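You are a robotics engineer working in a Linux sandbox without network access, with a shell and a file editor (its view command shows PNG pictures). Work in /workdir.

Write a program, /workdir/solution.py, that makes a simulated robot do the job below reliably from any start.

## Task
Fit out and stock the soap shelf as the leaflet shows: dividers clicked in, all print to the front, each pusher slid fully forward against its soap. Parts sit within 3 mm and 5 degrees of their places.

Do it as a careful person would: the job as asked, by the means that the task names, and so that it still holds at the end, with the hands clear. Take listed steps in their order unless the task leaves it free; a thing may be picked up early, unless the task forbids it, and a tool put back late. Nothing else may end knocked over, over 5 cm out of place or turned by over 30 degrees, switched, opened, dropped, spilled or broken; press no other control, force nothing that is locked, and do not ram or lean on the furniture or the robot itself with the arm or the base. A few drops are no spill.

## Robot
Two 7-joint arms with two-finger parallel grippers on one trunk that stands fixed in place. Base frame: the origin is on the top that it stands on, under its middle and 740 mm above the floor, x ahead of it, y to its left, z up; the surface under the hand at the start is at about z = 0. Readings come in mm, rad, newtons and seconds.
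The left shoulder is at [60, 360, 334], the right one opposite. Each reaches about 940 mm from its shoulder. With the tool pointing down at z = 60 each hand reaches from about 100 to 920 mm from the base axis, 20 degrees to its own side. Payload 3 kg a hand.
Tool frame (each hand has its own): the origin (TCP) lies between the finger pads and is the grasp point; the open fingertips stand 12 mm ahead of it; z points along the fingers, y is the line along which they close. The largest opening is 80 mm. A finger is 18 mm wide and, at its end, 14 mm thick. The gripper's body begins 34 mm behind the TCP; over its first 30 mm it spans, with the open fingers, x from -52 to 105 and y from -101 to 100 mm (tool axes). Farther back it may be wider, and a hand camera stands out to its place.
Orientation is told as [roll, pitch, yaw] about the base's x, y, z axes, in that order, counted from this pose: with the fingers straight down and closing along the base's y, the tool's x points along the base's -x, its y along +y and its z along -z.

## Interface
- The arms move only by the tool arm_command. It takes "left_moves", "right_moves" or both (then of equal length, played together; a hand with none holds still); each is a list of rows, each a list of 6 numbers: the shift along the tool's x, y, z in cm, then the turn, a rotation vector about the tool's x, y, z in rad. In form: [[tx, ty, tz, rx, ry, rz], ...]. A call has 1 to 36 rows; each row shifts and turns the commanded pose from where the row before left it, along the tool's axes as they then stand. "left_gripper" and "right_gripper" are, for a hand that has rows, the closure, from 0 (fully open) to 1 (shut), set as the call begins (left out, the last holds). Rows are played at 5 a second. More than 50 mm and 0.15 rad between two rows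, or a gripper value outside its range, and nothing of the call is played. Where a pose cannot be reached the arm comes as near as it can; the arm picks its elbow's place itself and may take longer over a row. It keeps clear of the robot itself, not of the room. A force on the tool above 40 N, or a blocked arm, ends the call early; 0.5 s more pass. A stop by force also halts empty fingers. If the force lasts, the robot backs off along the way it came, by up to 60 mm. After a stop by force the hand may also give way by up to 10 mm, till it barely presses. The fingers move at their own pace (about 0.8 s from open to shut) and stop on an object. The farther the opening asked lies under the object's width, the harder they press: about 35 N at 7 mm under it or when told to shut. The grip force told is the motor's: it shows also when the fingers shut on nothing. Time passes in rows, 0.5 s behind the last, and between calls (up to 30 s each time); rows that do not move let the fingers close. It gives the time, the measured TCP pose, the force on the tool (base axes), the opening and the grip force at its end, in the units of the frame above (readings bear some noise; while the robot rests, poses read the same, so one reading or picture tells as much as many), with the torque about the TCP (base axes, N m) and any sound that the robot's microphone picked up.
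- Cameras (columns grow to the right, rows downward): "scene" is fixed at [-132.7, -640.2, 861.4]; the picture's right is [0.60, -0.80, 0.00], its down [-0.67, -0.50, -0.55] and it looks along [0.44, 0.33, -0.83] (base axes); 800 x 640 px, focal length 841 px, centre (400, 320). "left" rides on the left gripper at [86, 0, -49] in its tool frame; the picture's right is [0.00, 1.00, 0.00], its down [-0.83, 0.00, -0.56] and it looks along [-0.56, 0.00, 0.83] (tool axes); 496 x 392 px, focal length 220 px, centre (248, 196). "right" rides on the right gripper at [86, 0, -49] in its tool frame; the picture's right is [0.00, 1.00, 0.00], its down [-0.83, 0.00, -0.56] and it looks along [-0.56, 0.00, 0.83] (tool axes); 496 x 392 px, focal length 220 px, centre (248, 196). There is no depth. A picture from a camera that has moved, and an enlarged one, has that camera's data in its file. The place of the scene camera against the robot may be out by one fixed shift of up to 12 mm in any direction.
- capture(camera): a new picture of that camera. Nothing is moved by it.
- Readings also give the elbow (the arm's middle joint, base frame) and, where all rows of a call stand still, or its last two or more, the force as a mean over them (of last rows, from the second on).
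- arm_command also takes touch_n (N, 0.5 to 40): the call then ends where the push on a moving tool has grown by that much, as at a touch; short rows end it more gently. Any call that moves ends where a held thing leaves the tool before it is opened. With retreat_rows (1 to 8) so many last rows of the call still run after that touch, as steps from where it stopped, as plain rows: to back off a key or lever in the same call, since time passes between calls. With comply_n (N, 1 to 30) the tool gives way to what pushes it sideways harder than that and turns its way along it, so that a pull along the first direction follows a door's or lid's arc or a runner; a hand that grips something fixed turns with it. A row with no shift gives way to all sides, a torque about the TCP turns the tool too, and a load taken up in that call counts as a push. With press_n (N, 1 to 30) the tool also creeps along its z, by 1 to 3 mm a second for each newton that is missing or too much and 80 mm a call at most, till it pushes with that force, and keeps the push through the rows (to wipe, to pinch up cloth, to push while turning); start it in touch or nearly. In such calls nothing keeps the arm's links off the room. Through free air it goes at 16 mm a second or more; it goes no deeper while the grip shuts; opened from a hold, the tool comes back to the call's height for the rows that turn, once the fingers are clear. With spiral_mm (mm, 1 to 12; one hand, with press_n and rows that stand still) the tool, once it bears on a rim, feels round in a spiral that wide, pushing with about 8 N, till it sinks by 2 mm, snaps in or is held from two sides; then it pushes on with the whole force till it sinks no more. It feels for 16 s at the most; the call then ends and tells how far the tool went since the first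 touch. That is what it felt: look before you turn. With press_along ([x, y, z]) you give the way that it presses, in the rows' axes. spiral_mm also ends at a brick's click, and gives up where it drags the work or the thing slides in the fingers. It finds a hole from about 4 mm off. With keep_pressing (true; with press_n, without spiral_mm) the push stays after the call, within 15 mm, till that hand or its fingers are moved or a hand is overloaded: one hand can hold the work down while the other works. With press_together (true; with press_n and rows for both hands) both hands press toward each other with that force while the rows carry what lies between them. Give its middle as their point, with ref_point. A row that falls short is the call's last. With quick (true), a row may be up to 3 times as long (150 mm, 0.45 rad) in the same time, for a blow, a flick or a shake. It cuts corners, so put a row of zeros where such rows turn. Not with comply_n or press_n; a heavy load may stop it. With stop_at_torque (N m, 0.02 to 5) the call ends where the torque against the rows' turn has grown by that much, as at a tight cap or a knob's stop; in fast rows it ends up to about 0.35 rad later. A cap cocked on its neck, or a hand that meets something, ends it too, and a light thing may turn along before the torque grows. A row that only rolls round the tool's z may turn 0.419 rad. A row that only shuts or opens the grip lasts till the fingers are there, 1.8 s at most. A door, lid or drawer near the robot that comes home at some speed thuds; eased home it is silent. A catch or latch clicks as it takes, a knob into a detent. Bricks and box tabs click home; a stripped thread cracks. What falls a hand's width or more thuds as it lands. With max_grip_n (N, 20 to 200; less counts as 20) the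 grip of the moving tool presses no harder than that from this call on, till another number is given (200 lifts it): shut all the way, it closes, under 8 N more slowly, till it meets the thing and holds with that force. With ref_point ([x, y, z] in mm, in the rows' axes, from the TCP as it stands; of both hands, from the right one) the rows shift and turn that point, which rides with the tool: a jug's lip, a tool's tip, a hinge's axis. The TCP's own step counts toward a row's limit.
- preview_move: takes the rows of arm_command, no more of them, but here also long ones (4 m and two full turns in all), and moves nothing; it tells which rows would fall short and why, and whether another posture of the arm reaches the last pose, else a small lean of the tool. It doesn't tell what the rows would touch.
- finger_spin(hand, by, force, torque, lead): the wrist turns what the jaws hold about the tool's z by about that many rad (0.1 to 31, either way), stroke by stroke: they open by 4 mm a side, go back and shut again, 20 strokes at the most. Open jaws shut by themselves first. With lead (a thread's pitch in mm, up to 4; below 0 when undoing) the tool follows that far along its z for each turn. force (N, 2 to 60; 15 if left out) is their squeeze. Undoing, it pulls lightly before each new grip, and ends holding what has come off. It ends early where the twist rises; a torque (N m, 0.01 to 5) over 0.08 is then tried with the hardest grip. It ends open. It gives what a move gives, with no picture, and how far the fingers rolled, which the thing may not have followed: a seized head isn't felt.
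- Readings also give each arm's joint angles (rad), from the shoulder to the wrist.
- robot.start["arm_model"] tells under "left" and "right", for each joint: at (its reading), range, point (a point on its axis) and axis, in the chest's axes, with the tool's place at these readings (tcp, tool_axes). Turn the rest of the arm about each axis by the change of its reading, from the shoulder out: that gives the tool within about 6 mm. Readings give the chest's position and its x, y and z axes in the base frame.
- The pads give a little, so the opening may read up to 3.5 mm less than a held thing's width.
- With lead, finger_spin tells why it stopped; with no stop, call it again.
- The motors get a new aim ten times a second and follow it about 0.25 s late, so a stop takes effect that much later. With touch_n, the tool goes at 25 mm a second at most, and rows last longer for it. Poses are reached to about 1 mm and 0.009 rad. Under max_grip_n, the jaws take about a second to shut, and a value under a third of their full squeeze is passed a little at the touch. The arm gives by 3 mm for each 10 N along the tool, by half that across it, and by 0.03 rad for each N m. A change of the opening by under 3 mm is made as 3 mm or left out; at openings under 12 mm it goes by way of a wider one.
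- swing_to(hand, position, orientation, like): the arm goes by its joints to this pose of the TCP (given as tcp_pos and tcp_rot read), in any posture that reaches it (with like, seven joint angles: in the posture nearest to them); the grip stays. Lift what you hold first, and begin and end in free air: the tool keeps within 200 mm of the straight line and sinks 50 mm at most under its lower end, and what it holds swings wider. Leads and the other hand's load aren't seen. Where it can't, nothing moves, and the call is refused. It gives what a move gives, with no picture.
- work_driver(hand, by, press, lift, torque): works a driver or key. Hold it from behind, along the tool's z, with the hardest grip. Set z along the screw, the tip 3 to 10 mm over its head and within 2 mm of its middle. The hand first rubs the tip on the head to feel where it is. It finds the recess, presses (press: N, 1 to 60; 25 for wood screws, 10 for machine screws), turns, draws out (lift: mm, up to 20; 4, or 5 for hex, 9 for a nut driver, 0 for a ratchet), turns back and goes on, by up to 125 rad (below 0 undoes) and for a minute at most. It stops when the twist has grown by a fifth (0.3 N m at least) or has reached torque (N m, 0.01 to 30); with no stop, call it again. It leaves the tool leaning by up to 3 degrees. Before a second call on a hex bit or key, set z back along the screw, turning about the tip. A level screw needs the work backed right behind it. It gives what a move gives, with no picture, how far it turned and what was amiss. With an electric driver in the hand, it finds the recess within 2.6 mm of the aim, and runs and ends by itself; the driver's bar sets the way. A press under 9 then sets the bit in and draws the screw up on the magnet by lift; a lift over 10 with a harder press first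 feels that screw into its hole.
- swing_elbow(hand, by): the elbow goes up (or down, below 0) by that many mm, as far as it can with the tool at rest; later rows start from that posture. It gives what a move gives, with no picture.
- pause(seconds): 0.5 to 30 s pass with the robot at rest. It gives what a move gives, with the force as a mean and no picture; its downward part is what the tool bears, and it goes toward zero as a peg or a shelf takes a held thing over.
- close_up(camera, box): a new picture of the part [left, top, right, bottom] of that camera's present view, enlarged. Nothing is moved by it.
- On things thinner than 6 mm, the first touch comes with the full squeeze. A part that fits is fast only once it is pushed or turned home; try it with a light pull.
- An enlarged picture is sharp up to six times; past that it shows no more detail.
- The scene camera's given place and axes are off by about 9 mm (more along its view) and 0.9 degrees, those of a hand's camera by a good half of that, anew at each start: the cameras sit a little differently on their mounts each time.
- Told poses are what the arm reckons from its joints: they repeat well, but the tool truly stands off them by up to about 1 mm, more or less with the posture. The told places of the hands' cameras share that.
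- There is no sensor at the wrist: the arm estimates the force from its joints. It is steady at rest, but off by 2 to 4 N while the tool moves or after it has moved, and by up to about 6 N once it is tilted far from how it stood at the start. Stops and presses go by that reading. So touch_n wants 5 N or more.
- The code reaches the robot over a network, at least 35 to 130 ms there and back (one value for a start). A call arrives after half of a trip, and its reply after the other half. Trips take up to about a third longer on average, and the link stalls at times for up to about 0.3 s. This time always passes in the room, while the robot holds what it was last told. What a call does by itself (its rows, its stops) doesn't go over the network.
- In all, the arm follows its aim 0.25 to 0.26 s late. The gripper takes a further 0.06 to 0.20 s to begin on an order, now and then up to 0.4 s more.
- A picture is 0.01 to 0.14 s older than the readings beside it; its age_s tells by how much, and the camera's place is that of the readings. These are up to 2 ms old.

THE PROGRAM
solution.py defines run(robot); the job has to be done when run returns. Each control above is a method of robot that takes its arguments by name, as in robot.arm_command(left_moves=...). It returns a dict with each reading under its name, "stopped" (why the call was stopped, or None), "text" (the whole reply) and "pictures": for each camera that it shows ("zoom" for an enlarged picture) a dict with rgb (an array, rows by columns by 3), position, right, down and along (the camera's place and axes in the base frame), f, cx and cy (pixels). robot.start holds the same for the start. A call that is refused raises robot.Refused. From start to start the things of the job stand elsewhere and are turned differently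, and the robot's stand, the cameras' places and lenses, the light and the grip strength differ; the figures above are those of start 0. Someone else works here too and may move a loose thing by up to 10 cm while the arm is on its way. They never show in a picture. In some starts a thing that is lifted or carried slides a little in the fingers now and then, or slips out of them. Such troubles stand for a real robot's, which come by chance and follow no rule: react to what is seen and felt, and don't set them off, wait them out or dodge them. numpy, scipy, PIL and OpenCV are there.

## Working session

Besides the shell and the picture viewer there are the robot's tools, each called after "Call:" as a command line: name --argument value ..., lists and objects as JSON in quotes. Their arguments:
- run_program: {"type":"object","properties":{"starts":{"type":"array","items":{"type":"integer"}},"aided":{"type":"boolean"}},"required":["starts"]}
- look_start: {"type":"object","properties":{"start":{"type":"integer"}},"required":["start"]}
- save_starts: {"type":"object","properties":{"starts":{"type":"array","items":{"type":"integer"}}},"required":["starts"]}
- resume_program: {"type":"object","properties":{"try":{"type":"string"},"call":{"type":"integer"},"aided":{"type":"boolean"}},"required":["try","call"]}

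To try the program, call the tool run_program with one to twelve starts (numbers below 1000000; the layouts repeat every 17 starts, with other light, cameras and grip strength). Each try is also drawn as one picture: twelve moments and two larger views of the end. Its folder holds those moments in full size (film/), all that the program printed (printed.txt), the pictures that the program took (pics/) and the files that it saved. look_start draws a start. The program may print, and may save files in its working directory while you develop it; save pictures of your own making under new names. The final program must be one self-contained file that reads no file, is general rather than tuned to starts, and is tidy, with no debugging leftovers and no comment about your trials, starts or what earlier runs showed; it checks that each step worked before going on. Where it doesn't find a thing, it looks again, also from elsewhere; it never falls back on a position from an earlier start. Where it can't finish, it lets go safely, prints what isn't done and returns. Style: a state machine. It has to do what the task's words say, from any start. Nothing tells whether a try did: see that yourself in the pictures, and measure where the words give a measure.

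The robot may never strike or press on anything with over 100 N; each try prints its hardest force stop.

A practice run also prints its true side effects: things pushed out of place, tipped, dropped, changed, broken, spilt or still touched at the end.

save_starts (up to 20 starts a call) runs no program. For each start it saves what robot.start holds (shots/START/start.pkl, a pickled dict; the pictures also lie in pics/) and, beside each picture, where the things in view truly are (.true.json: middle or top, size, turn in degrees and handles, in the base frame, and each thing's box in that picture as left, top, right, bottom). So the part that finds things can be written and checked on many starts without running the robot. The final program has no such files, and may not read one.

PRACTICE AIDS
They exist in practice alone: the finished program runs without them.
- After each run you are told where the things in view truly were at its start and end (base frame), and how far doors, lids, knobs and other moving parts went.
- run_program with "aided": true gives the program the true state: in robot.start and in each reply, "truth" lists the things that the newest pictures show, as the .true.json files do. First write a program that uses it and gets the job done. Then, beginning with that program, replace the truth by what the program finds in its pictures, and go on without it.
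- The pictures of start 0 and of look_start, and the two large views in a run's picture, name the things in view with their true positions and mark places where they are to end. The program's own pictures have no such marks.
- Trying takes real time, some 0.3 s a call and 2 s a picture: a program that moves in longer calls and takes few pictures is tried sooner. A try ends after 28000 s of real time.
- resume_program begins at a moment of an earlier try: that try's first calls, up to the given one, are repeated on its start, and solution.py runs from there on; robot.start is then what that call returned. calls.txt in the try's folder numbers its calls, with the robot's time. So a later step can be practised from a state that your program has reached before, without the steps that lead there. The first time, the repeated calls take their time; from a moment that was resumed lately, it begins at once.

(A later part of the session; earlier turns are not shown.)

```bash
cd /workdir && cat src/50_arms.py src/10_geometry.py
```

```text
# -------------------------------------------------------------------------------------- arms

SAFE_Z = 125.0                     # hands and loads travel with their lowest point above this
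SHOULDER_MARGIN = 20.0             # the robot keeps this much more distance from the other shoulder
STILL = [0.0] * 6
RESTS = np.array([[-1.40, -0.60, 0.45, 2.46, 0.30, 1.25, -0.3],     # hand out to the side, with
                  [-0.87, -0.65, 0.00, 2.47, 0.00, 1.30, 0.0],      # the shoulder turned in
                  [-0.30, -0.65, -0.52, 2.47, -0.32, 1.28, 0.3],    # different ways
                  [0.20, -0.72, -0.89, 2.37, -0.56, 1.32, 0.3],
                  [0.50, -0.64, -1.06, 2.23, -0.57, 1.30, 0.3],
                  [0.75, -0.80, -1.16, 2.17, -0.73, 1.42, 0.4]])


def above(tool, height):
    """The pose so far over a tool pose, setting out square to the line along which it closes."""
    return frame(*(height * Z - min(height, 40) * tool[2, 1] * tool[:3, 1])) @ tool


def behind(tool, distance):
    return tool @ frame(z=-distance)


def path_from(tool, length, way=above):
    return [way(tool, part) for part in np.linspace(0, length, int(length / 22) + 2)]


def rows_through(poses):
    return [(step_of(inverse(a) @ b) * (0.1, 0.1, 0.1, 1, 1, 1)).tolist()
            for a, b in zip(poses, poses[1:])]


class Trouble(Exception):
    """A step did not go as it should."""


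class Slip(Trouble):
    """What a hand held has left its fingers."""


class Space:
    """How much room the postures of one arm leave to the things and to the robot itself."""

    def __init__(self, arm, things, on_tool, other_q=None):
        self.chain, self.on_tool = arm.chain, on_tool
        self.solids = Solids([(t.pose, block) for t in things
                              for block in (t.shape.blocks if t.host is None else [t.shape.bounds])])
        other_q = arm.other.q if other_q is None else other_q
        centres, self.other_radii = arm.other.chain.balls(other_q[None], arm.other.balls())
        self.other_centres = centres[0]
        self.other_radii[2] += SHOULDER_MARGIN
        link = np.r_[self.chain.ball_link, np.full(len(on_tool), 7)]
        self.pairs = np.nonzero((link[:, None] >= 5) & (link <= 1)
                                | (link[:, None] == 7) & (link <= 3))
        self.swinging = np.arange(len(link)) >= 4
        self.hand, self.other_hand = link == 7, len(self.chain.ball_link)

    def room(self, q, floor=0.0, hand=True):
        """The least gap of each posture. Without hand, it may near the things and the other hand."""
        centres, radii = self.chain.balls(q, self.on_tool)
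        judged = self.swinging if hand else self.swinging & ~self.hand
        things = np.minimum(self.solids.distance(centres[:, judged]), centres[:, judged, 2] - floor)
        other = cdist(centres.reshape(-1, 3), self.other_centres) - self.other_radii
        other = other.reshape(len(q), len(radii), -1)
        if not hand:
            other[:, self.hand, self.other_hand - 2:] = np.inf
            other[:, self.other_hand - 2:, self.other_hand:] = np.inf
        other = other.min(2)
        a, b = self.pairs
        own = np.linalg.norm(centres[:, a] - centres[:, b], axis=2) - radii[a] - radii[b]
        return np.min([(things - radii[judged]).min(1), (other - radii).min(1) - 28,
                       own.min(1) + 5], 0)

    def lowest(self, q):
        centres, radii = self.chain.balls(q, self.on_tool)
        return (centres[..., 2] - radii).min(1)

    def postures(self, path):
        """Postures at the end of a path of tool poses that rows can follow, and their costs."""
        q = self.chain.solve(path[0])
        cost = np.zeros(len(q))
        for k, pose in enumerate(path):
            if len(q):
                before = q
                q, arrived = self.chain.follow(q, pose)
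                slack, swing = self.chain.slack(q).min(1), abs(q - before).max(1)
                last = k == len(path) - 1
                room = self.room(q, hand=last) if last or k % 3 == 0 else np.full(len(q), 99)
                cost = np.maximum(cost, 3 * ramp(slack, 0.25, 0.03) + 3 * ramp(room, 30, 0)
                                  + 3 * ramp(swing, 0.1, 0.3))
                good = arrived & (slack > 0.03) & (room > 3) & (swing < 0.3)
                q, cost = q[good], cost[good]
        return q, cost + 0.25 * abs(q[:, 4]) + 0.2 * abs(q[:, 2])

    def lift(self, tool, foot, rim):
        """The cost of working at a tool pose, and how far to rise from it before travelling."""
        best = np.inf, None
        for penalty, height in ((0, max(SAFE_Z, rim + 50)), (2, rim + 50), (3.5, rim + 20)):
            if penalty < best[0] and len(self.chain.solve(tool)):
                cost = penalty + self.postures(path_from(tool, height - foot))[1].min(initial=np.inf)
                best = min(best, (cost, height - foot), key=lambda option: option[0])
        return best

    def route(self, start, goal, refused):
        """Postures to swing through, by the shortest free way among random stepping stones."""
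        ends = np.array([start, goal])
        floor = min(SAFE_Z - 25, self.lowest(ends).min() - 20)
        at_ends = self.room(ends, floor) - 2

        def free(q):
            away = abs(q[:, None] - ends).max(2)
            return self.room(q, floor) > np.minimum(25, (at_ends + 40 * away).min(1))

        def passable(a, b):
            line = np.linspace(a, b, int(abs(b - a).max() / 0.03) + 2)
            banned = any(abs(line - q).max(1).min() < 0.15 for q in refused)
            return not banned and free(line[::6]).all() and free(line).all()

        random, stones, known = np.random.default_rng(len(refused)), ends, {}
        for spread in (0.15, 0.3, 0.5, 0.8, 1.2, 0.4):
            new = start + (goal - start) * np.clip(random.uniform(-0.2, 1.2, (120, 1)), 0, 1)
            new = new + random.normal(0, spread, new.shape)
            new = new[self.chain.slack(new).min(1) > 0.08]
            stones = np.r_[stones, new[free(new)][:35]]
            length = np.linalg.norm(stones[:, None] - stones, axis=2) + 0.05
            for edge in (edge for edge, passes in known.items() if not passes):
                length[edge] = length[edge[::-1]] = 0
            for _ in range(150):
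                total, after = dijkstra(length, indices=1, return_predecessors=True)
                if not np.isfinite(total[0]):
                    break
                way = [0]
                while way[-1] != 1:
                    edge = (way[-1], after[way[-1]])
                    if edge not in known:
                        known[edge] = passable(*stones[list(edge)])
                    if not known[edge]:
                        length[edge] = length[edge[::-1]] = 0
                        break
                    way.append(edge[1])
                else:
                    return stones[way]
        return None


class Arm:
    """One arm with its hand and camera: its last readings and its plain moves."""

    def __init__(self, robot, side):
        self.robot, self.side = robot, side
        self.chain, self.camera = Chain(robot.start, side), Camera(robot.start['pictures'][side])
        self.other = self.load = self.grip = None
        self.snapped = False
        self.read(robot.start)
        self.outward = 1 if side == 'left' else -1

    def read(self, reply):
        self.q = np.array(reply[self.side + '_joint angles'], float)
        self.width = reply[self.side + '_gripper_width']
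        self.force = np.array(reply[self.side + '_ft_force'], float)
        roll, pitch, yaw = reply[self.side + '_tcp_rot']
        self.pose = frame(*reply[self.side + '_tcp_pos'], yaw, pitch, roll) @ FINGERS_DOWN

    def heed(self, reply):
        """Take in a reply, and make sure that the hands still hold what they held."""
        stopped = reply['stopped']
        self.snapped |= 'snap' in reply['text']
        DEV.reply(self, reply)  # dev
        if 'left the tool' in reply['text']:
            reply = self.robot.pause(seconds=1.5)
        for arm in (self, self.other):
            arm.read(reply)
        for arm in (self, self.other):
            if arm.load and arm.width < 0.4 * arm.grip.width:
                raise Slip(f'the {arm.load.name} has slipped out of the {arm.side} hand')
        return stopped

    def balls(self, width=None, shape=None, seat=None):
        """The hand and what it holds as balls in the tool frame: as now, or as planned."""
        if width is None:
            width = self.width
            shape, seat = (self.load.shape, self.load.seat) if self.load else (None, None)
        if shape is None:
            return hand_balls(width)
        held = shape.balls()
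        return np.r_[hand_balls(width), np.c_[apply(seat, held[:, :3]), held[:, 3]]]

    def rest_for(self, pose):
        """The nearest resting posture that leaves the other hand room above a pose."""
        busy = [(*pose[:2, 3], z) for z in (150, 250, 350, 450)]
        centres, radii = self.chain.balls(RESTS, hand_balls(0))
        radii[2] += SHOULDER_MARGIN
        room = (np.linalg.norm(centres[:, :, None] - busy, axis=3).min(2) - radii).min(1)
        return RESTS[(np.minimum(room, 170) - 5 * abs(RESTS - self.q).max(1)).argmax()]

    def command(self, rows, **options):
        return self.heed(self.robot.arm_command(**{self.side + '_moves': rows}, **options))

    def glide(self, target, pace=30.0, **options):
        """Move the tool straight to a pose, by so many mm a row. Tells why it stopped, if so."""
        distance, angle = apart(self.pose, target)
        count = min(34, int(max(distance / pace, angle / 0.1)) + 1)
        rows = rows_through([between(self.pose, target, k / count) for k in range(count + 1)])
        stopped = self.command(rows + [STILL] * 2, **options)
        DEV.glide(self, target, stopped, options)  # dev
        return stopped

    def move(self, target, pace=30.0):
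        """Glide through free air."""
        for _ in range(2):
            if self.glide(target, pace):
                break
            if apart(self.pose, target)[0] < 4:
                return
        raise Trouble(f'the {self.side} hand did not get where it should')

    def can_follow(self, path):
        moves = {self.side + '_moves': rows_through([self.pose, *path])}
        text = self.robot.preview_move(**moves)['text']
        if 'every row is in reach' not in text: DEV.log('   preview', text[:200])  # dev
        return 'every row is in reach' in text

    def jaws(self, width, force=200):
        closure = float(np.clip(1 - width / 80, 0, 1))
        self.command([STILL] * 7, max_grip_n=force, **{self.side + '_gripper': closure})

    def swing(self, q, pose):
        angles = np.array(angles_of(pose @ FINGERS_DOWN))
        stopped = self.heed(self.robot.swing_to(hand=self.side, position=pose[:3, 3].tolist(),
                                                orientation=angles.tolist(), like=q.tolist()))
        DEV.swing(self, q, pose, stopped)  # dev
        if stopped:
            raise Trouble(f'the {self.side} arm was stopped on its way')

    def astray(self, q):
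        """Whether some link is far from where that posture has it."""
        here, there = self.chain.balls(np.array([self.q, q]), hand_balls(0))[0][:, 4:]
        return np.linalg.norm(here - there, axis=1).max() > 45

    def travel(self, things, goal, pose):
        """Swing to a posture, round the things, in hops short enough to keep to the route."""
        space, refused = Space(self, things, self.balls()), []
        for _ in range(6):
            way = space.route(self.q, goal, refused)
            if way is None:
                return False
            hops = [q for a, b in zip(way, way[1:])
                    for q in np.linspace(a, b, int(abs(b - a).max() / 0.9) + 2)[1:]]
            for q in hops:
                halfway = (self.q + q) / 2
                try:
                    self.swing(q, pose if q is hops[-1] else self.chain.tool_pose(q))
                except self.robot.Refused as why:
                    DEV.refused(self, space, why, q)  # dev
                    refused.append(halfway)
                    break
                if self.astray(q):
                    break
            else:
                return True
        return False

    def look(self, points=None, box=None):
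        """A picture of the hand's camera: whole, or enlarged to some points or a box."""
        if points is not None:
            box = self.camera.window(self.pose, points)
        if box is None or box[2] - box[0] > 0.9 * self.camera.size[0]:
            picture = self.robot.capture(camera=self.side)['pictures'][self.side]
        else:
            picture = self.robot.close_up(camera=self.side, box=box)['pictures']['zoom']
        in_the_way = hand_shape(self.width, camera=False).placed(self.pose) + self.other.blocks()
        return View(picture, self.camera, self.pose[:3, 3], in_the_way)

    def blocks(self):
        centres, radii = self.chain.balls(self.q[None], np.zeros((0, 4)))
        links = [(frame(*c), 0.85 * r * np.tile((-1, 1), 3)) for c, r in zip(centres[0], radii)]
        return links + hand_shape(self.width).placed(self.pose)

    def look_widely(self):
        """The whole view, as four enlarged pictures that overlap a little."""
        width, height = self.camera.size
        w, h = int(0.53 * width), int(0.53 * height)
        return [self.look(box=[int(x), int(y), int(x + w), int(y + h)])
                for x in (0, width - w) for y in (0, height - h)]

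# ---------------------------------------------------------------------------------- geometry

X, Y, Z = np.eye(3)
FINGERS_DOWN = np.diag([-1.0, 1.0, -1.0, 1.0])


def unit(v):
    return v / np.linalg.norm(v, axis=-1, keepdims=True)


def turn(axis, angle):
    """Rotation matrices about a unit axis, for one angle or an array of them."""
    k = np.cross(np.eye(3), axis)
    a = np.asarray(angle, float)[..., None, None]
    return np.eye(3) + np.sin(a) * k + (1 - np.cos(a)) * (k @ k)


def times(matrices, vectors):
    return (matrices @ vectors[..., None])[..., 0]


def frame(x=0.0, y=0.0, z=0.0, yaw=0.0, pitch=0.0, roll=0.0):
    pose = np.eye(4)
    pose[:3, :3] = turn(Z, yaw) @ turn(Y, pitch) @ turn(X, roll)
    pose[:3, 3] = x, y, z
    return pose


def nudge(step):
    """The pose of a shift and a rotation vector."""
    pose = np.eye(4)
    pose[:3, :3] = cv2.Rodrigues(np.asarray(step[3:6], float))[0]
    pose[:3, 3] = step[:3]
    return pose


def step_of(pose):
    return np.r_[pose[:3, 3], Rotation.from_matrix(pose[:3, :3]).as_rotvec()]


def inverse(pose):
    out = np.eye(4)
    out[:3, :3] = pose[:3, :3].T
    out[:3, 3] = -pose[:3, :3].T @ pose[:3, 3]
    return out


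def apply(pose, points):
    return np.asarray(points, float) @ pose[:3, :3].T + pose[:3, 3]


def between(a, b, share):
    pose = a @ nudge(np.r_[0, 0, 0, step_of(inverse(a) @ b)[3:] * share])
    pose[:3, 3] += (b[:3, 3] - a[:3, 3]) * share
    return pose


def raised(pose, dz):
    return frame(z=dz) @ pose


def yaw_of(pose):
    return np.arctan2(pose[1, 0], pose[0, 0])


def angles_of(pose):
    """Roll, pitch and yaw."""
    yaw = yaw_of(pose)
    rest = turn(Z, -yaw) @ pose[:3, :3]
    return [np.arctan2(-rest[1, 2], rest[1, 1]), np.arctan2(-rest[2, 0], rest[0, 0]), yaw]


def on_table(pose):
    return frame(*pose[:2, 3], 0, yaw_of(pose))


def upright(pose):
    return pose[2, 2] > 0.998


def apart(a, b):
    """Distance and angle between two poses."""
    step = step_of(inverse(a) @ b)
    return np.linalg.norm(step[:3]), np.linalg.norm(step[3:])


def orthonormal(matrix):
    u, _, vt = np.linalg.svd(matrix)
    return u @ vt


def ramp(value, nothing, full):
    return np.clip((value - nothing) / (full - nothing), 0, 1)


class Solids:
    """Blocks (x0, x1, y0, y1, z0, z1), each given with the pose of its frame."""

    def __init__(self, posed_blocks):
        poses = np.array([inverse(pose) for pose, _ in posed_blocks], np.float32)
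        blocks = np.array([block for _, block in posed_blocks], np.float32)
        self.rot = poses[:, :3, :3].reshape(-1, 3).T
        self.shift = (poses[:, :3, 3] - (blocks[:, 0::2] + blocks[:, 1::2]) / 2)
        self.half = (blocks[:, 1::2] - blocks[:, 0::2]) / 2

    def local(self, points):
        flat = np.asarray(points, np.float32) @ self.rot
        return flat.reshape(*flat.shape[:-1], len(self.half), 3) + self.shift

    def gaps(self, points):
        """Signed distance of each point from each block."""
        x, y, z = np.moveaxis(abs(self.local(points)) - self.half, -1, 0)
        outside = np.maximum(x, 0) ** 2 + np.maximum(y, 0) ** 2 + np.maximum(z, 0) ** 2
        return np.sqrt(outside) + np.minimum(np.maximum(np.maximum(x, y), z), 0)

    def distance(self, points):
        return self.gaps(points).min(-1)

    def hide(self, points, eye):
        """Which of the points cannot be seen from the eye."""
        start = self.local(points)
        ray = self.local(eye) - start
        ray[abs(ray) < 1e-6] = 1e-6
        a, b = (0.3 - self.half - start) / ray, (self.half - 0.3 - start) / ray
        enter, leave = np.minimum(a, b).max(-1), np.maximum(a, b).min(-1)
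        return ((leave > np.maximum(enter, 0)) & (enter < 1)).any(-1)
```

```bash
cd /workdir && cat src/60_scene.py src/30_shapes.py
```

```text
# ------------------------------------------------------------------------ what stands where

FACING_ROBOT = np.radians(np.arange(-60, 61, 2))
ANY_WAY = np.radians(np.arange(-90, 90, 10))
STORED_LOOKS = {DIVIDER: ('ridge', (56,)), STOP: ('dark', (22, 34, 46)),
                TICKET: ('flavour', (22, 33)), SIGN: ('red', (112, 130, 150))}


class Scene:
    """All that is known of the things on the table, and how they are found in pictures."""

    def __init__(self):
        self.shelf = Thing('shelf', SHELF, None)
        self.leaflet = Thing('leaflet', LEAFLET, None)
        self.rack = Thing('rack', RACK, None)
        self.holder = Thing('holder', HOLDER, None)
        self.stand = Thing('stand', STAND, None)
        self.pushers = [Thing(f'{f} pusher', PUSHER, frame(PUSHER_HOME, y, RUNNER_Z), self.shelf, f)
                        for f, y in LANE_Y.items()]
        self.boxes = [Thing(f'{f} soap', BOX, None, None, f) for f in FLAVOURS * 2]
        self.parts = self.boxes + [Thing('sign', SIGN, frame(z=STORED_Z), self.stand)]
        self.parts += [Thing('divider', DIVIDER, frame(0, y, STORED_Z), self.rack)
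                       for y in (-54, -18, 18, 54)]
        self.parts += [Thing('front stop', STOP, frame(x, 0, STORED_Z), self.holder)
                       for x in (20, 60, 100)]
        self.parts += [Thing('ticket', TICKET, frame(x, 0, STORED_Z), self.holder)
                       for x in (-100, -60, -20)]
        self.fixtures = [Thing('post', POST, frame()), Thing('boom', BOOM, frame(z=105, pitch=-0.227)),
                         Thing('wall', Shape([(0, 50, -900, 900, 0, 900)], spacing=500), frame(740))]
        self.fixtures += [Thing('arm base', ARM_BASE, frame(60, y)) for y in (360, -360)]

    def things(self, *without):
        """The things whose place is known and that no hand holds."""
        every = [self.shelf, self.leaflet, self.rack, self.holder, self.stand]
        every += self.fixtures + self.pushers + self.parts
        return [t for t in every if t not in without and t.host not in without and t.stands()]

    def contents(self, host):
        return [part for part in self.parts if part.host is host]

    def near(self, pose, *without):
        """Blocks of the things that may hide something at this pose."""
        held = [part for part in self.parts if part.held() and part not in without]
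        return blocks_of(t for t in self.things(*without) + held
                         if np.linalg.norm(t.pose[:2, 3] - pose[:2, 3]) < 350)

    def vacant(self, ground, *without):
        """The cells of the ground that other things do not take up."""
        taken = [(t.pose, t.shape.bounds + (0, 0, 0, 0, -50, 50)) for t in self.things(*without)
                 if t.host is None and t.name not in ('post', 'boom', 'leaflet')]
        if self.leaflet.stands():
            taken.append((self.leaflet.pose @ inverse(LEAFLET_SEAT), (0, 400, -210, 210, 0, 50)))
        return ground.clear_of(taken, 8)

    def best_fit(self, views, shape, spots, spread, blocks_without, least):
        fits = [(score, Fit(views, shape, pose, spread, self.near(pose, *blocks_without)))
                for score, pose in spots]
        DEV.log('   candidates', [(round(float(s), 2), round(float(f.support), 2), f.pose[:2, 3].round()) for s, f in fits])  # dev
        fits = [(score + fit.support, fit) for score, fit in fits
                if score > least and fit.support > 0.5]
        return max(fits, key=lambda entry: entry[0])[1].pose if fits else None

    def find_shelf(self, views, ground):
        strip = ground.column(views, 'green', [STRIP_Z]), [(-124.5, -108.5, -112, 112)]
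        score, pose = ground.spots([strip], 12, FACING_ROBOT, 1, 60)[0]
        fits = [Fit([view], SHELF, pose, (20, 25, 9, 0.02, 0.02, 0.06),
                    blocks_of(self.pushers + self.contents(self.shelf)) if self.shelf.stands() else [])
                for view in views]
        fit = max(fits, key=lambda fit: fit.support * min(fit.visible, 400))
        DEV.log('   shelf', round(score, 2), round(fit.support, 2), fit.visible)  # dev
        if score > 0.2 and fit.support > 0.7 and fit.visible > 120:
            return on_table(fit.pose)
        return None

    def find_leaflet(self, views, ground):
        behind = ground.xy[..., 0] > self.shelf.pose[0, 3] + 100
        foot = ground.column(views, 'whole white', [8]), [(0, 20, -210, 210)]
        spots = ground.spots([foot], 24, FACING_ROBOT[15:-15], 4, 60, behind)
        return self.best_fit(views, LEAFLET, [(s, pose @ LEAFLET_SEAT) for s, pose in spots],
                             (10, 35, 4, 0, 0.02, 0.04), [self.leaflet], 0.3)

    def find_holder(self, holder, views, ground):
        """The rack, the holder or the stand, by the parts that are still in it."""
        contents, footprints = self.contents(holder), []
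        for shape, (cue, heights) in STORED_LOOKS.items():
            top = np.add(max(shape.blocks, key=lambda block: block[5])[:4], (-1, 1, -1, 1))
            tops = [top + part.seat[:2, 3].repeat(2) for part in contents if part.shape is shape]
            if tops:
                footprints.append((ground.column(views, cue, heights), tops))
        spots = ground.spots(footprints, 14, FACING_ROBOT, 3, 15, self.vacant(ground, holder))
        along = {RACK: (20, 6), HOLDER: (6, 10), STAND: (6, 25)}[holder.shape]
        return self.best_fit(views, Group(contents), spots, (*along, 0, 0, 0, 0.06), [holder], 0.15)

    def find_box(self, box, views, ground):
        column = ground.column(views, 'whole ' + box.flavour, (10, 44, 80))
        spots = ground.spots([(column, [BOX.bounds[:4]])], 10, ANY_WAY, 2, 25,
                             self.vacant(ground, box))
        return self.best_fit(views, BOX, spots, (7, 7, 0, 0, 0, 0.3), [box], 0.3)

    def find(self, thing, views, ground):
        """Look for a thing that stands on the table, and note its pose if it is there."""
        if thing.shape is BOX:
            pose = self.find_box(thing, views, ground)
        elif thing in (self.rack, self.holder, self.stand):
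            pose = self.find_holder(thing, views, ground)
        else:
            pose = (self.find_shelf if thing is self.shelf else self.find_leaflet)(views, ground)
        DEV.found(thing, pose)  # dev
        if pose is not None:
            thing.put(pose, None)
            if thing.shape is BOX:
                thing.flips = BOX.flips(Z)
                self.orient(thing, views)
        return pose is not None

    def orient(self, part, views):
        """Of the poses that look alike in outline, keep those that the print allows."""
        if len(part.flips) > 1:
            blocks = self.near(part.pose, part)
            scores = np.array([read_print(views, part, part.pose @ flip, blocks)
                               for flip in part.flips])
            order = np.argsort(-np.nan_to_num(scores, nan=0.3), kind='stable')
            if scores[order[0]] > 0.45 and not scores[order[1]] > scores[order[0]] - 0.18:
                order = order[:1]
            elif np.isnan(scores).any():
                order = [k for k in order if not scores[k] < 0.3]
            DEV.log('   orient', part.name, scores, order)  # dev
            first = part.flips[order[0]]
            part.seat = part.seat @ first
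            part.flips = [inverse(first) @ part.flips[k] for k in order]

    def lose(self, part, *also_at):
        part.last_seen = [part.pose, *also_at]
        part.seat = part.host = None

    def lost(self):
        return [part for part in self.parts if part.seat is None]

    def hunt(self, part, views, around, reach):
        """Look for a part in any attitude, and note its pose if it is there."""
        pose = Hunt(views, part, self.things(part)).run(around, reach, part.last_seen)
        if pose is None:
            return False
        pose = part.shape.levelled(pose)
        part.put(pose, None)
        flips = part.shape.flips(*((Z,) if part.shape in (DIVIDER, SIGN) else (X, Y, Z)))
        flips.sort(key=lambda flip: -np.trace((pose @ flip)[:3, :3].T @ part.last_seen[-1][:3, :3]))
        part.seat = pose @ flips[0]
        part.flips = [inverse(flips[0]) @ flip for flip in flips[:4 if part.shape in PRINTS else 1]]
        self.orient(part, views)
        DEV.found(part, part.pose)  # dev
        return True

    def sight(self, host, views, spread):
        """Correct the pose of the shelf or of a holder, and give it as seen; None if it isn't there.

        A shelf whose own edges are hidden is known by its dividers, or else taken to be unmoved.
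        """
        contents, blocks = self.contents(host), self.near(host.pose, host)
        if host is self.shelf:
            blocks += blocks_of(self.pushers + contents)
            dividers = [part for part in contents if part.shape is DIVIDER]
            fit = Fit(views, SHELF, host.pose, spread, blocks)
            if fit.visible < 150 and dividers:
                fit = Fit(views, Group(dividers), host.pose, spread, blocks + blocks_of([host]))
            if fit.visible < 100:
                DEV.log('   shelf hidden')  # dev
                return host.pose
        else:
            group = Group(contents + [Thing('stand', STAND, frame())] * (host is self.stand))
            fit = Fit(views, group, host.pose, spread, blocks + blocks_of([host]))
        DEV.fit(host.name, fit)  # dev
        if fit.support < 0.6:
            return None
        host.seat = on_table(fit.pose)
        return fit.pose

    def pose_of(self, part, views, shift, turn_by):
        """The pose near the known one at which a resting part is seen; None if it isn't there."""
        vertical = abs(part.pose[2, :3])
        spread = np.r_[shift + (1 - shift) * vertical, 0.03 + (turn_by - 0.03) * vertical]
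        fit = Fit(views, part.shape, part.pose, spread, self.near(part.pose, part), part.shape.middle)
        DEV.fit('resting ' + part.name, fit)  # dev
        return part.shape.levelled(fit.pose) if fit.support > 0.5 else None

    def sight_part(self, part, views, shift, turn_by):
        """Correct the pose of a part that rests by itself, and tell whether it is there."""
        pose = self.pose_of(part, views, shift, turn_by)
        if pose is not None:
            part.put(pose, None)
            self.orient(part, views)
        return pose is not None

    def pose_in_air(self, part, guess, views, shift):
        """The pose of a held part as the other hand's camera sees it."""
        fit = Fit(views, part.shape, guess, np.repeat((shift, shift / 50), 3),
                  self.near(guess, part), part.shape.middle)
        DEV.fit('offered ' + part.name, fit)  # dev
        if fit.support < 0.5:
            raise Trouble(f'the {part.name} is not seen in the hand')
        return fit.pose

    def sight_load(self, part, views, first=False):
        """Correct the seat of a part in the hand, between whose fingers it may have slid.

        A plate seen edge-on tells less, and the sign, whose ends are then out of sight, nothing.
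        """
        closing, flat_side = abs(part.seat[1, :3]), part.pose[:3, np.argmin(part.shape.high)]
        plain = part.shape is BOX or any(abs(unit(view.pose[:3, 3] - part.middle()) @ flat_side) > 0.3
                                         for view in views)
        if part.shape is SIGN and not plain:
            return
        still, slid = (Fit(views, part.shape, part.pose,
                           np.r_[0.7 + shift * (1 - closing), 0.015 + tilt * closing],
                           self.near(part.pose, part), inverse(part.seat)[:3, 3])
                       for shift, tilt in ((1.5, 0), (12, 0.3)))
        DEV.held(part)  # dev
        DEV.fit('held ' + part.name, still)  # dev
        if slid.support > still.support + 0.05 or still.support < 0.6: DEV.fit('wide ' + part.name, slid)  # dev
        if slid.support > max(0.75, still.support + (0.1 if plain else 0.2)):
            DEV.log('   SLID')  # dev
            part.put(slid.pose, part.host)
        elif first and (plain or part.shape is not DIVIDER) and still.support > 0.7:
            part.put(still.pose, part.host)
        self.orient(part, views)

    def calibrate(self, camera, views):
        """Settle a camera's seat and the shelf's pose on views of it; tell whether they were enough."""
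        spread = np.array([28, 28, 28, 0.03, 0.03, 0.04])
        for share, least in ((1, 0.6), (0.3, 0.7), (0.1, 0.8), (0.1, 0.8)):
            fits = [Fit([view], SHELF, self.shelf.pose, spread * share, blocks_of(self.pushers))
                    for view in views]
            DEV.log('  supports', [round(float(f.support), 2) for f in fits])  # dev
            marks = [mark for fit in fits if fit.support > least for mark in fit.marks]
            if len(marks) < 3:
                return False
            self.shelf.seat = calibrate(camera, self.shelf.pose, marks)
        DEV.log('calibrated', step_of(inverse(camera.drawn) @ camera.mount) * (1, 1, 1, 1e3, 1e3, 1e3), step_of(self.shelf.pose))  # dev
        return True

    def gone(self, part, views):
        """Whether the pictures show the place where a part should be, but not the part."""
        fit = Fit(views, part.shape, part.pose, (4, 4, 2, 0.06, 0.06, 0.08),
                  self.near(part.pose, part), part.shape.middle)
        DEV.fit('review ' + part.name, fit, len(views) == 1 or fit.support < 0.5)  # dev
        return fit.visible > 0.3 * len(part.shape.points) and fit.support < 0.5

    def lean_of(self, part, shelf, views):
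        """By what angle the top of a plate stands behind the middle of its slot; 0 if not seen."""
        seated, top = shelf @ part.seat, part.shape.height * Z
        fit = Fit(views, part.shape, seated, (0.5, 1.5, 0.7, 0.005, 0.2, 0.01),
                  self.near(seated, part), (0, 0, 10))
        lean = apply(inverse(seated) @ fit.pose, top)[0] / part.shape.height
        DEV.fit('lean ' + part.name, fit)  # dev
        DEV.log('   LEAN', part.name, '%.1f' % np.degrees(lean), 'true', (DEV.true_of(part) or {}).get('tilt'))  # dev
        return lean if fit.support > 0.5 else 0.0

    def review(self, views, around, reach, just_found=None):
        """Bring the things near a point up to date. Parts that have left their pose become lost."""
        def within(thing):
            return np.linalg.norm(thing.pose[:2, 3] - around[:2]) < reach

        for host in filter(within, (self.shelf, self.rack, self.holder, self.stand)):
            if host is self.shelf or self.contents(host):
                if self.sight(host, views, (10, 10, 1, 0, 0, 0.08)) is None:
                    x, y = host.pose[:2, 3]
                    self.find(host, views, Ground(x - 300, x + 300, y - 300, y + 300, 3.0))
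        loose = [part for part in self.parts if part.stands() and part is not just_found
                 and (part.shape, part.host) != (DIVIDER, self.shelf)]
        for part in [part for part in loose if within(part) and self.gone(part, views)]:
            self.lose(part)

    def name_tickets(self, views):
        """Give each ticket in the holder the flavour whose colour it shows."""
        tickets = [part for part in self.contents(self.holder) if part.shape is TICKET]
        face = np.mgrid[-1.6:2:3.2, -24:25:4, 16:33:4].reshape(3, -1).T
        share = np.zeros((len(tickets), len(FLAVOURS)))
        for (k, ticket), view in itertools.product(enumerate(tickets), views):
            pixels, seen = view.sees(apply(ticket.pose, face), self.near(ticket.pose))
            share[k] += [sample(view.cue(flavour), pixels)[seen].sum() for flavour in FLAVOURS]
        best = max(itertools.permutations(range(3)), key=lambda order: share[range(3), order].sum())
        DEV.log('   tickets', share.round(), best)  # dev
        for ticket, k in zip(tickets, best):
            ticket.flavour, ticket.name = FLAVOURS[k], FLAVOURS[k] + ' ticket'

# ------------------------------------------------------------------------ the things of the job

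FLAVOURS = ('rose', 'lemon', 'ocean')
LANE_Y = {'rose': 66.0, 'lemon': 0.0, 'ocean': -66.0}
DIVIDER_Y = (99.0, 33.0, -33.0, -99.0)
STOP_X, TICKET_X, SIGN_X = -77.3, -116.1, 83.0
LANE_FRONT = -72.0                 # where the first box of a lane stands against the rail
PUSHER_HOME = 50.3                 # the face of a pusher that is drawn back
STORED_Z, SEAT_Z = 4.0, 12.0       # the foot of a part in its holder, and in the shelf
RUNNER_Z, STRIP_Z, RAIL_Z = 16.0, 23.0, 27.0


def outline(x0, x1, y0, y1, z):
    corners = [(x0, y0, z), (x1, y0, z), (x1, y1, z), (x0, y1, z)]
    return list(zip(corners, corners[1:] + corners[:1]))


def opening(x, y, length, width, z):
    return outline(x - length / 2, x + length / 2, y - width / 2, y + width / 2, z)


def block_edges(x0, x1, y0, y1, z0, z1):
    posts = [((x, y, z0), (x, y, z1)) for x in (x0, x1) for y in (y0, y1)]
    return outline(x0, x1, y0, y1, z0) + outline(x0, x1, y0, y1, z1) + posts


def along_edges(edges, spacing):
    points, ways = [], []
    for a, b in np.array(edges, float):
        count = max(2, int(np.linalg.norm(b - a) / spacing))
        points.append(a + (b - a) * np.linspace(0, 1, count + 2)[1:-1, None])
        ways.append(np.tile(unit(b - a), (count, 1)))
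    return np.concatenate(points), np.concatenate(ways)


class Shape:
    """Blocks that fill a thing, and points along the edges by which it is recognised."""

    def __init__(self, blocks, edges=None, spacing=2.0):
        self.blocks = blocks
        self.low = np.min(blocks, 0)[0::2].astype(float)
        self.high = np.max(blocks, 0)[1::2].astype(float)
        self.bounds = np.column_stack([self.low, self.high]).ravel()
        self.height, self.middle = self.high[2], (self.low + self.high) / 2
        self.corners = np.array(list(itertools.product(*self.bounds.reshape(3, 2))))
        every_edge = sum((block_edges(*block) for block in blocks), [])
        self.hull = along_edges(every_edge, 6.0)[0]
        self.points, self.ways = along_edges(edges or every_edge, spacing)

    def placed(self, pose):
        return [(pose, block) for block in self.blocks]

    def skin(self):
        """Points spread over the faces, and the outward normals scaled by the area of each."""
        pitch, points, normals = np.sqrt(np.sort(self.high - self.low)[1:].prod()) / 8, [], []
        for block, axis, side in itertools.product(self.blocks, range(3), (0, 1)):
            limits = np.reshape(block, (3, 2))
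            counts = np.ceil(np.diff(limits)[:, 0] / pitch).astype(int)
            counts[axis] = 1
            axes = [np.linspace(*limits[k], 2 * counts[k] + 1)[1::2] for k in range(3)]
            axes[axis] = [limits[axis, side]]
            area = np.delete(np.diff(limits)[:, 0] / counts, axis).prod()
            points += itertools.product(*axes)
            normals += [np.eye(3)[axis] * area * (2 * side - 1)] * counts.prod()
        return np.float32(points), np.float32(normals)

    def foot(self, pose):
        """The height of the lowest point."""
        return apply(pose, self.hull)[:, 2].min()

    def levelled(self, pose):
        """The pose with a nearly level face made level, and on the table if it is nearly there."""
        up = max((*pose[:3, :3].T, *-pose[:3, :3].T), key=lambda axis: axis[2])
        if up[2] > 0.998:
            middle = apply(pose, self.middle)
            pose = frame(*middle) @ nudge(np.r_[0, 0, 0, np.cross(up, Z)]) @ frame(*-middle) @ pose
        foot = self.foot(pose)
        return raised(pose, -foot) if foot < 2 else pose

    def flips(self, *axes):
        """The half turns about these axes through the middle, after no turn at all."""
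        return [np.eye(4)] + [frame(*self.middle) @ nudge(np.r_[0, 0, 0, np.pi * axis])
                              @ frame(*-self.middle) for axis in axes]

    def balls(self):
        """Small balls (x, y, z, radius) that stand in for the thing while it is carried."""
        axes = [np.linspace(lo + 3, hi - 3, int((hi - lo) / 45) + 2) if hi - lo > 14 else [0.0]
                for lo, hi in zip(self.low, self.high)]
        grid = np.array(list(itertools.product(*axes)))
        grid = grid[Solids(self.placed(np.eye(4))).distance(grid) < 1]
        return np.c_[grid, np.full(len(grid), 4.0)]


class Group:
    """Things that sit in the same holder, to be recognised like one shape."""

    def __init__(self, things):
        self.members = [(thing.shape, thing.seat) for thing in things]
        self.points = np.concatenate([apply(seat, s.points) for s, seat in self.members])
        self.ways = np.concatenate([s.ways @ seat[:3, :3].T for s, seat in self.members])

    def placed(self, pose):
        return sum((shape.placed(pose @ seat) for shape, seat in self.members), [])


def shelf_shape():
    blocks = [(-94, -72, -112, 112, 0, RAIL_Z), (72, 94, -112, 112, 0, RAIL_Z),
              (-125, -108, -112, 112, 0, STRIP_Z), (-125, 94, -114, 114, 0, SEAT_Z)]
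    blocks += [(-72, 72, y + side - 3, y + side + 3, 0, RUNNER_Z)
               for y in LANE_Y.values() for side in (-20, 20)]
    edges = sum((outline(*b[:4], b[5]) for b in blocks[:3]), [])
    edges += opening(SIGN_X, 0, 4.45, 45.2, RAIL_Z)
    for x, y in itertools.product((-83, 83), DIVIDER_Y):
        edges += opening(x, y, 14.8, 12.7, RAIL_Z)
    for y in LANE_Y.values():
        edges += opening(STOP_X, y, 4.3, 45.1, RAIL_Z) + opening(TICKET_X, y, 4.0, 53.5, STRIP_Z)
    return Shape(blocks, edges, 2.5)


def divider_shape():
    pegs = [(x - 7, x + 7, -6, 6, 0, 19) for x in (-83, 83)]
    edges = outline(-82, 82, -1.5, 1.5, 52)[0::2] + sum((block_edges(*p) for p in pegs), [])
    edges += [((x, y, 19), (x, y, 44)) for x in (-90, 90) for y in (-1.5, 1.5)]
    return Shape([(-90, 90, -1.5, 1.5, 15, 52), (-72, 72, -1.5, 1.5, 2, 16)] + pegs, edges, 1.5)


def plate_shape(width, height):
    """A plate with softened edges. Seen edge-on, only its corners tell where it is: they count most."""
    side, ends = width / 2 - 0.3, (0.3, height - 0.3)
    rims = [edge for edge in block_edges(-1.5, 1.5, -side, side, *ends) if edge[0][0] == edge[1][0]]
    corners = [((-0.8, y, z), (0.8, y, z)) for y in (-side, side) for z in ends]
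    return Shape([(-1.5, 1.5, -width / 2, width / 2, 0, height)], rims + 5 * corners, 1.0)


def sign_shape():
    stem, bar = (-1.5, 1.5, -22, 22, 0, 103), (-1.5, 1.5, -100, 100, 103, 155)
    return Shape([stem, bar])


SHELF = shelf_shape()
DIVIDER = divider_shape()
SIGN = sign_shape()
STOP = plate_shape(44, 46)
TICKET = plate_shape(52, 33)
BOX = Shape([(-16, 16, -29, 29, 0, 88)], block_edges(-15.75, 15.75, -28.75, 28.75, 0.25, 87.75))
PUSHER = Shape([(0, 3.7, -19.8, 19.8, 0, 69.5), (3.7, 19, -5.8, 5.8, 0, 61.5)])
HOLDER = Shape([(-115, 115, -36, 36, 0, 16)])
RACK = Shape([(-95, -72, -70, 70, 0, 12), (72, 95, -70, 70, 0, 12), (-72, 72, -70, 70, 0, STORED_Z)])
STAND = Shape([(-30, 30, -50, 50, 0, 30)])
LEAFLET = Shape([(0, 4, -210, 210, 0, 297)], spacing=6.0)
LEAFLET_SEAT = frame(z=8, pitch=np.radians(30))
POST = Shape([(-46, 46, -46, 46, 0, 85), (-120, 78, -29, 29, 85, 105)])
BOOM = Shape([(-20, 20, -20, 20, 0, 1100)], spacing=500)
TABLE = frame(), (-300, 800, -900, 900, -50, 0)
ARM_BASE = Shape([(-154, 66, -88, 88, 0, 70), (-100, 58, -58, 58, 70, 140),
                  (-56, 56, -56, 56, 140, 240)])


@functools.lru_cache(maxsize=200)
def hand_shape(width, camera=True):
    blocks = [(-21, 21, -101, 101, -58, -34), (-32, 32, -101, 101, -100, -58),
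              (-52, -28, -17, 17, -86, -44)]
    if camera:
        blocks += [(75, 111, -24, 24, -88, -47.5), (30, 76, -14, 14, -88, -62)]
    for side in (1, -1):
        blocks.append((-9, 9, *sorted(side * (width / 2 + np.array([0, 14]))), -12, 12))
        blocks.append((-12, 12, *sorted(side * (width / 2 + np.array([3, 26]))), -34, -12))
    return Shape(blocks, spacing=50.0)


def hand_balls(width):
    balls = [(0, y, -66, 32) for y in (-72, -36, 0, 36, 72)]
    balls += [(91, 0, -67, 31), (52, 0, -75, 22), (-36, 0, -66, 24), (-15, -60, -135, 28)]
    for side in (1, -1):
        balls += [(0, side * (width / 2 + 7), 1, 13), (0, side * (width / 2 + 14), -22, 16)]
    return np.array(balls, float)


class Thing:
    """Something with a shape. It sits on the table, or in a host: a holder, the shelf or a hand."""

    def __init__(self, name, shape, seat, host=None, flavour=None):
        self.name, self.shape, self.flavour = name, shape, flavour
        self.seat, self.host = seat, host
        self.flips = shape.flips()     # the turns by which its pose may still be mistaken
        self.last_seen = []            # where it was before it went missing

    @property
    def pose(self):
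        return self.seat if self.host is None else self.host.pose @ self.seat

    def held(self):
        return self.host is not None and not isinstance(self.host, Thing)

    def stands(self):
        """Whether its place is known and it is not in a hand."""
        return self.seat is not None and not self.held() and (self.host is None or self.host.stands())

    def put(self, pose, host):
        self.seat, self.host = pose if host is None else inverse(host.pose) @ pose, host

    def middle(self):
        return apply(self.pose, self.shape.middle)

    def corners(self, margin):
        """The corners of a box that is so much larger than the thing."""
        corners = self.shape.corners
        return apply(self.pose, corners + margin * np.sign(corners - self.shape.middle))


def unseen(x0, x1, y0, y1, height):
    """A part of the table that the arms keep out of, up to some height."""
    return Thing('unseen', Shape([(x0, x1, y0, y1, 0, height)], spacing=500), frame())


def blocks_of(things):
    return sum((thing.shape.placed(thing.pose) for thing in things), [])


def gap(shape, poses, posed_shapes):
    """The least gap between a shape, at any of these poses, and other shapes."""
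    solids = Solids(sum((other.placed(pose) for other, pose in posed_shapes), []))
    edges = np.concatenate([apply(pose, other.hull) for other, pose in posed_shapes])
    own, least = Solids(shape.placed(np.eye(4))), np.inf
    for pose in poses:
        local = apply(inverse(pose), edges)
        local = local[((local > shape.low - 15) & (local < shape.high + 15)).all(1)]
        least = min(least, solids.distance(apply(pose, shape.hull)).min(),
                    own.distance(local).min(initial=np.inf))
    return least
```

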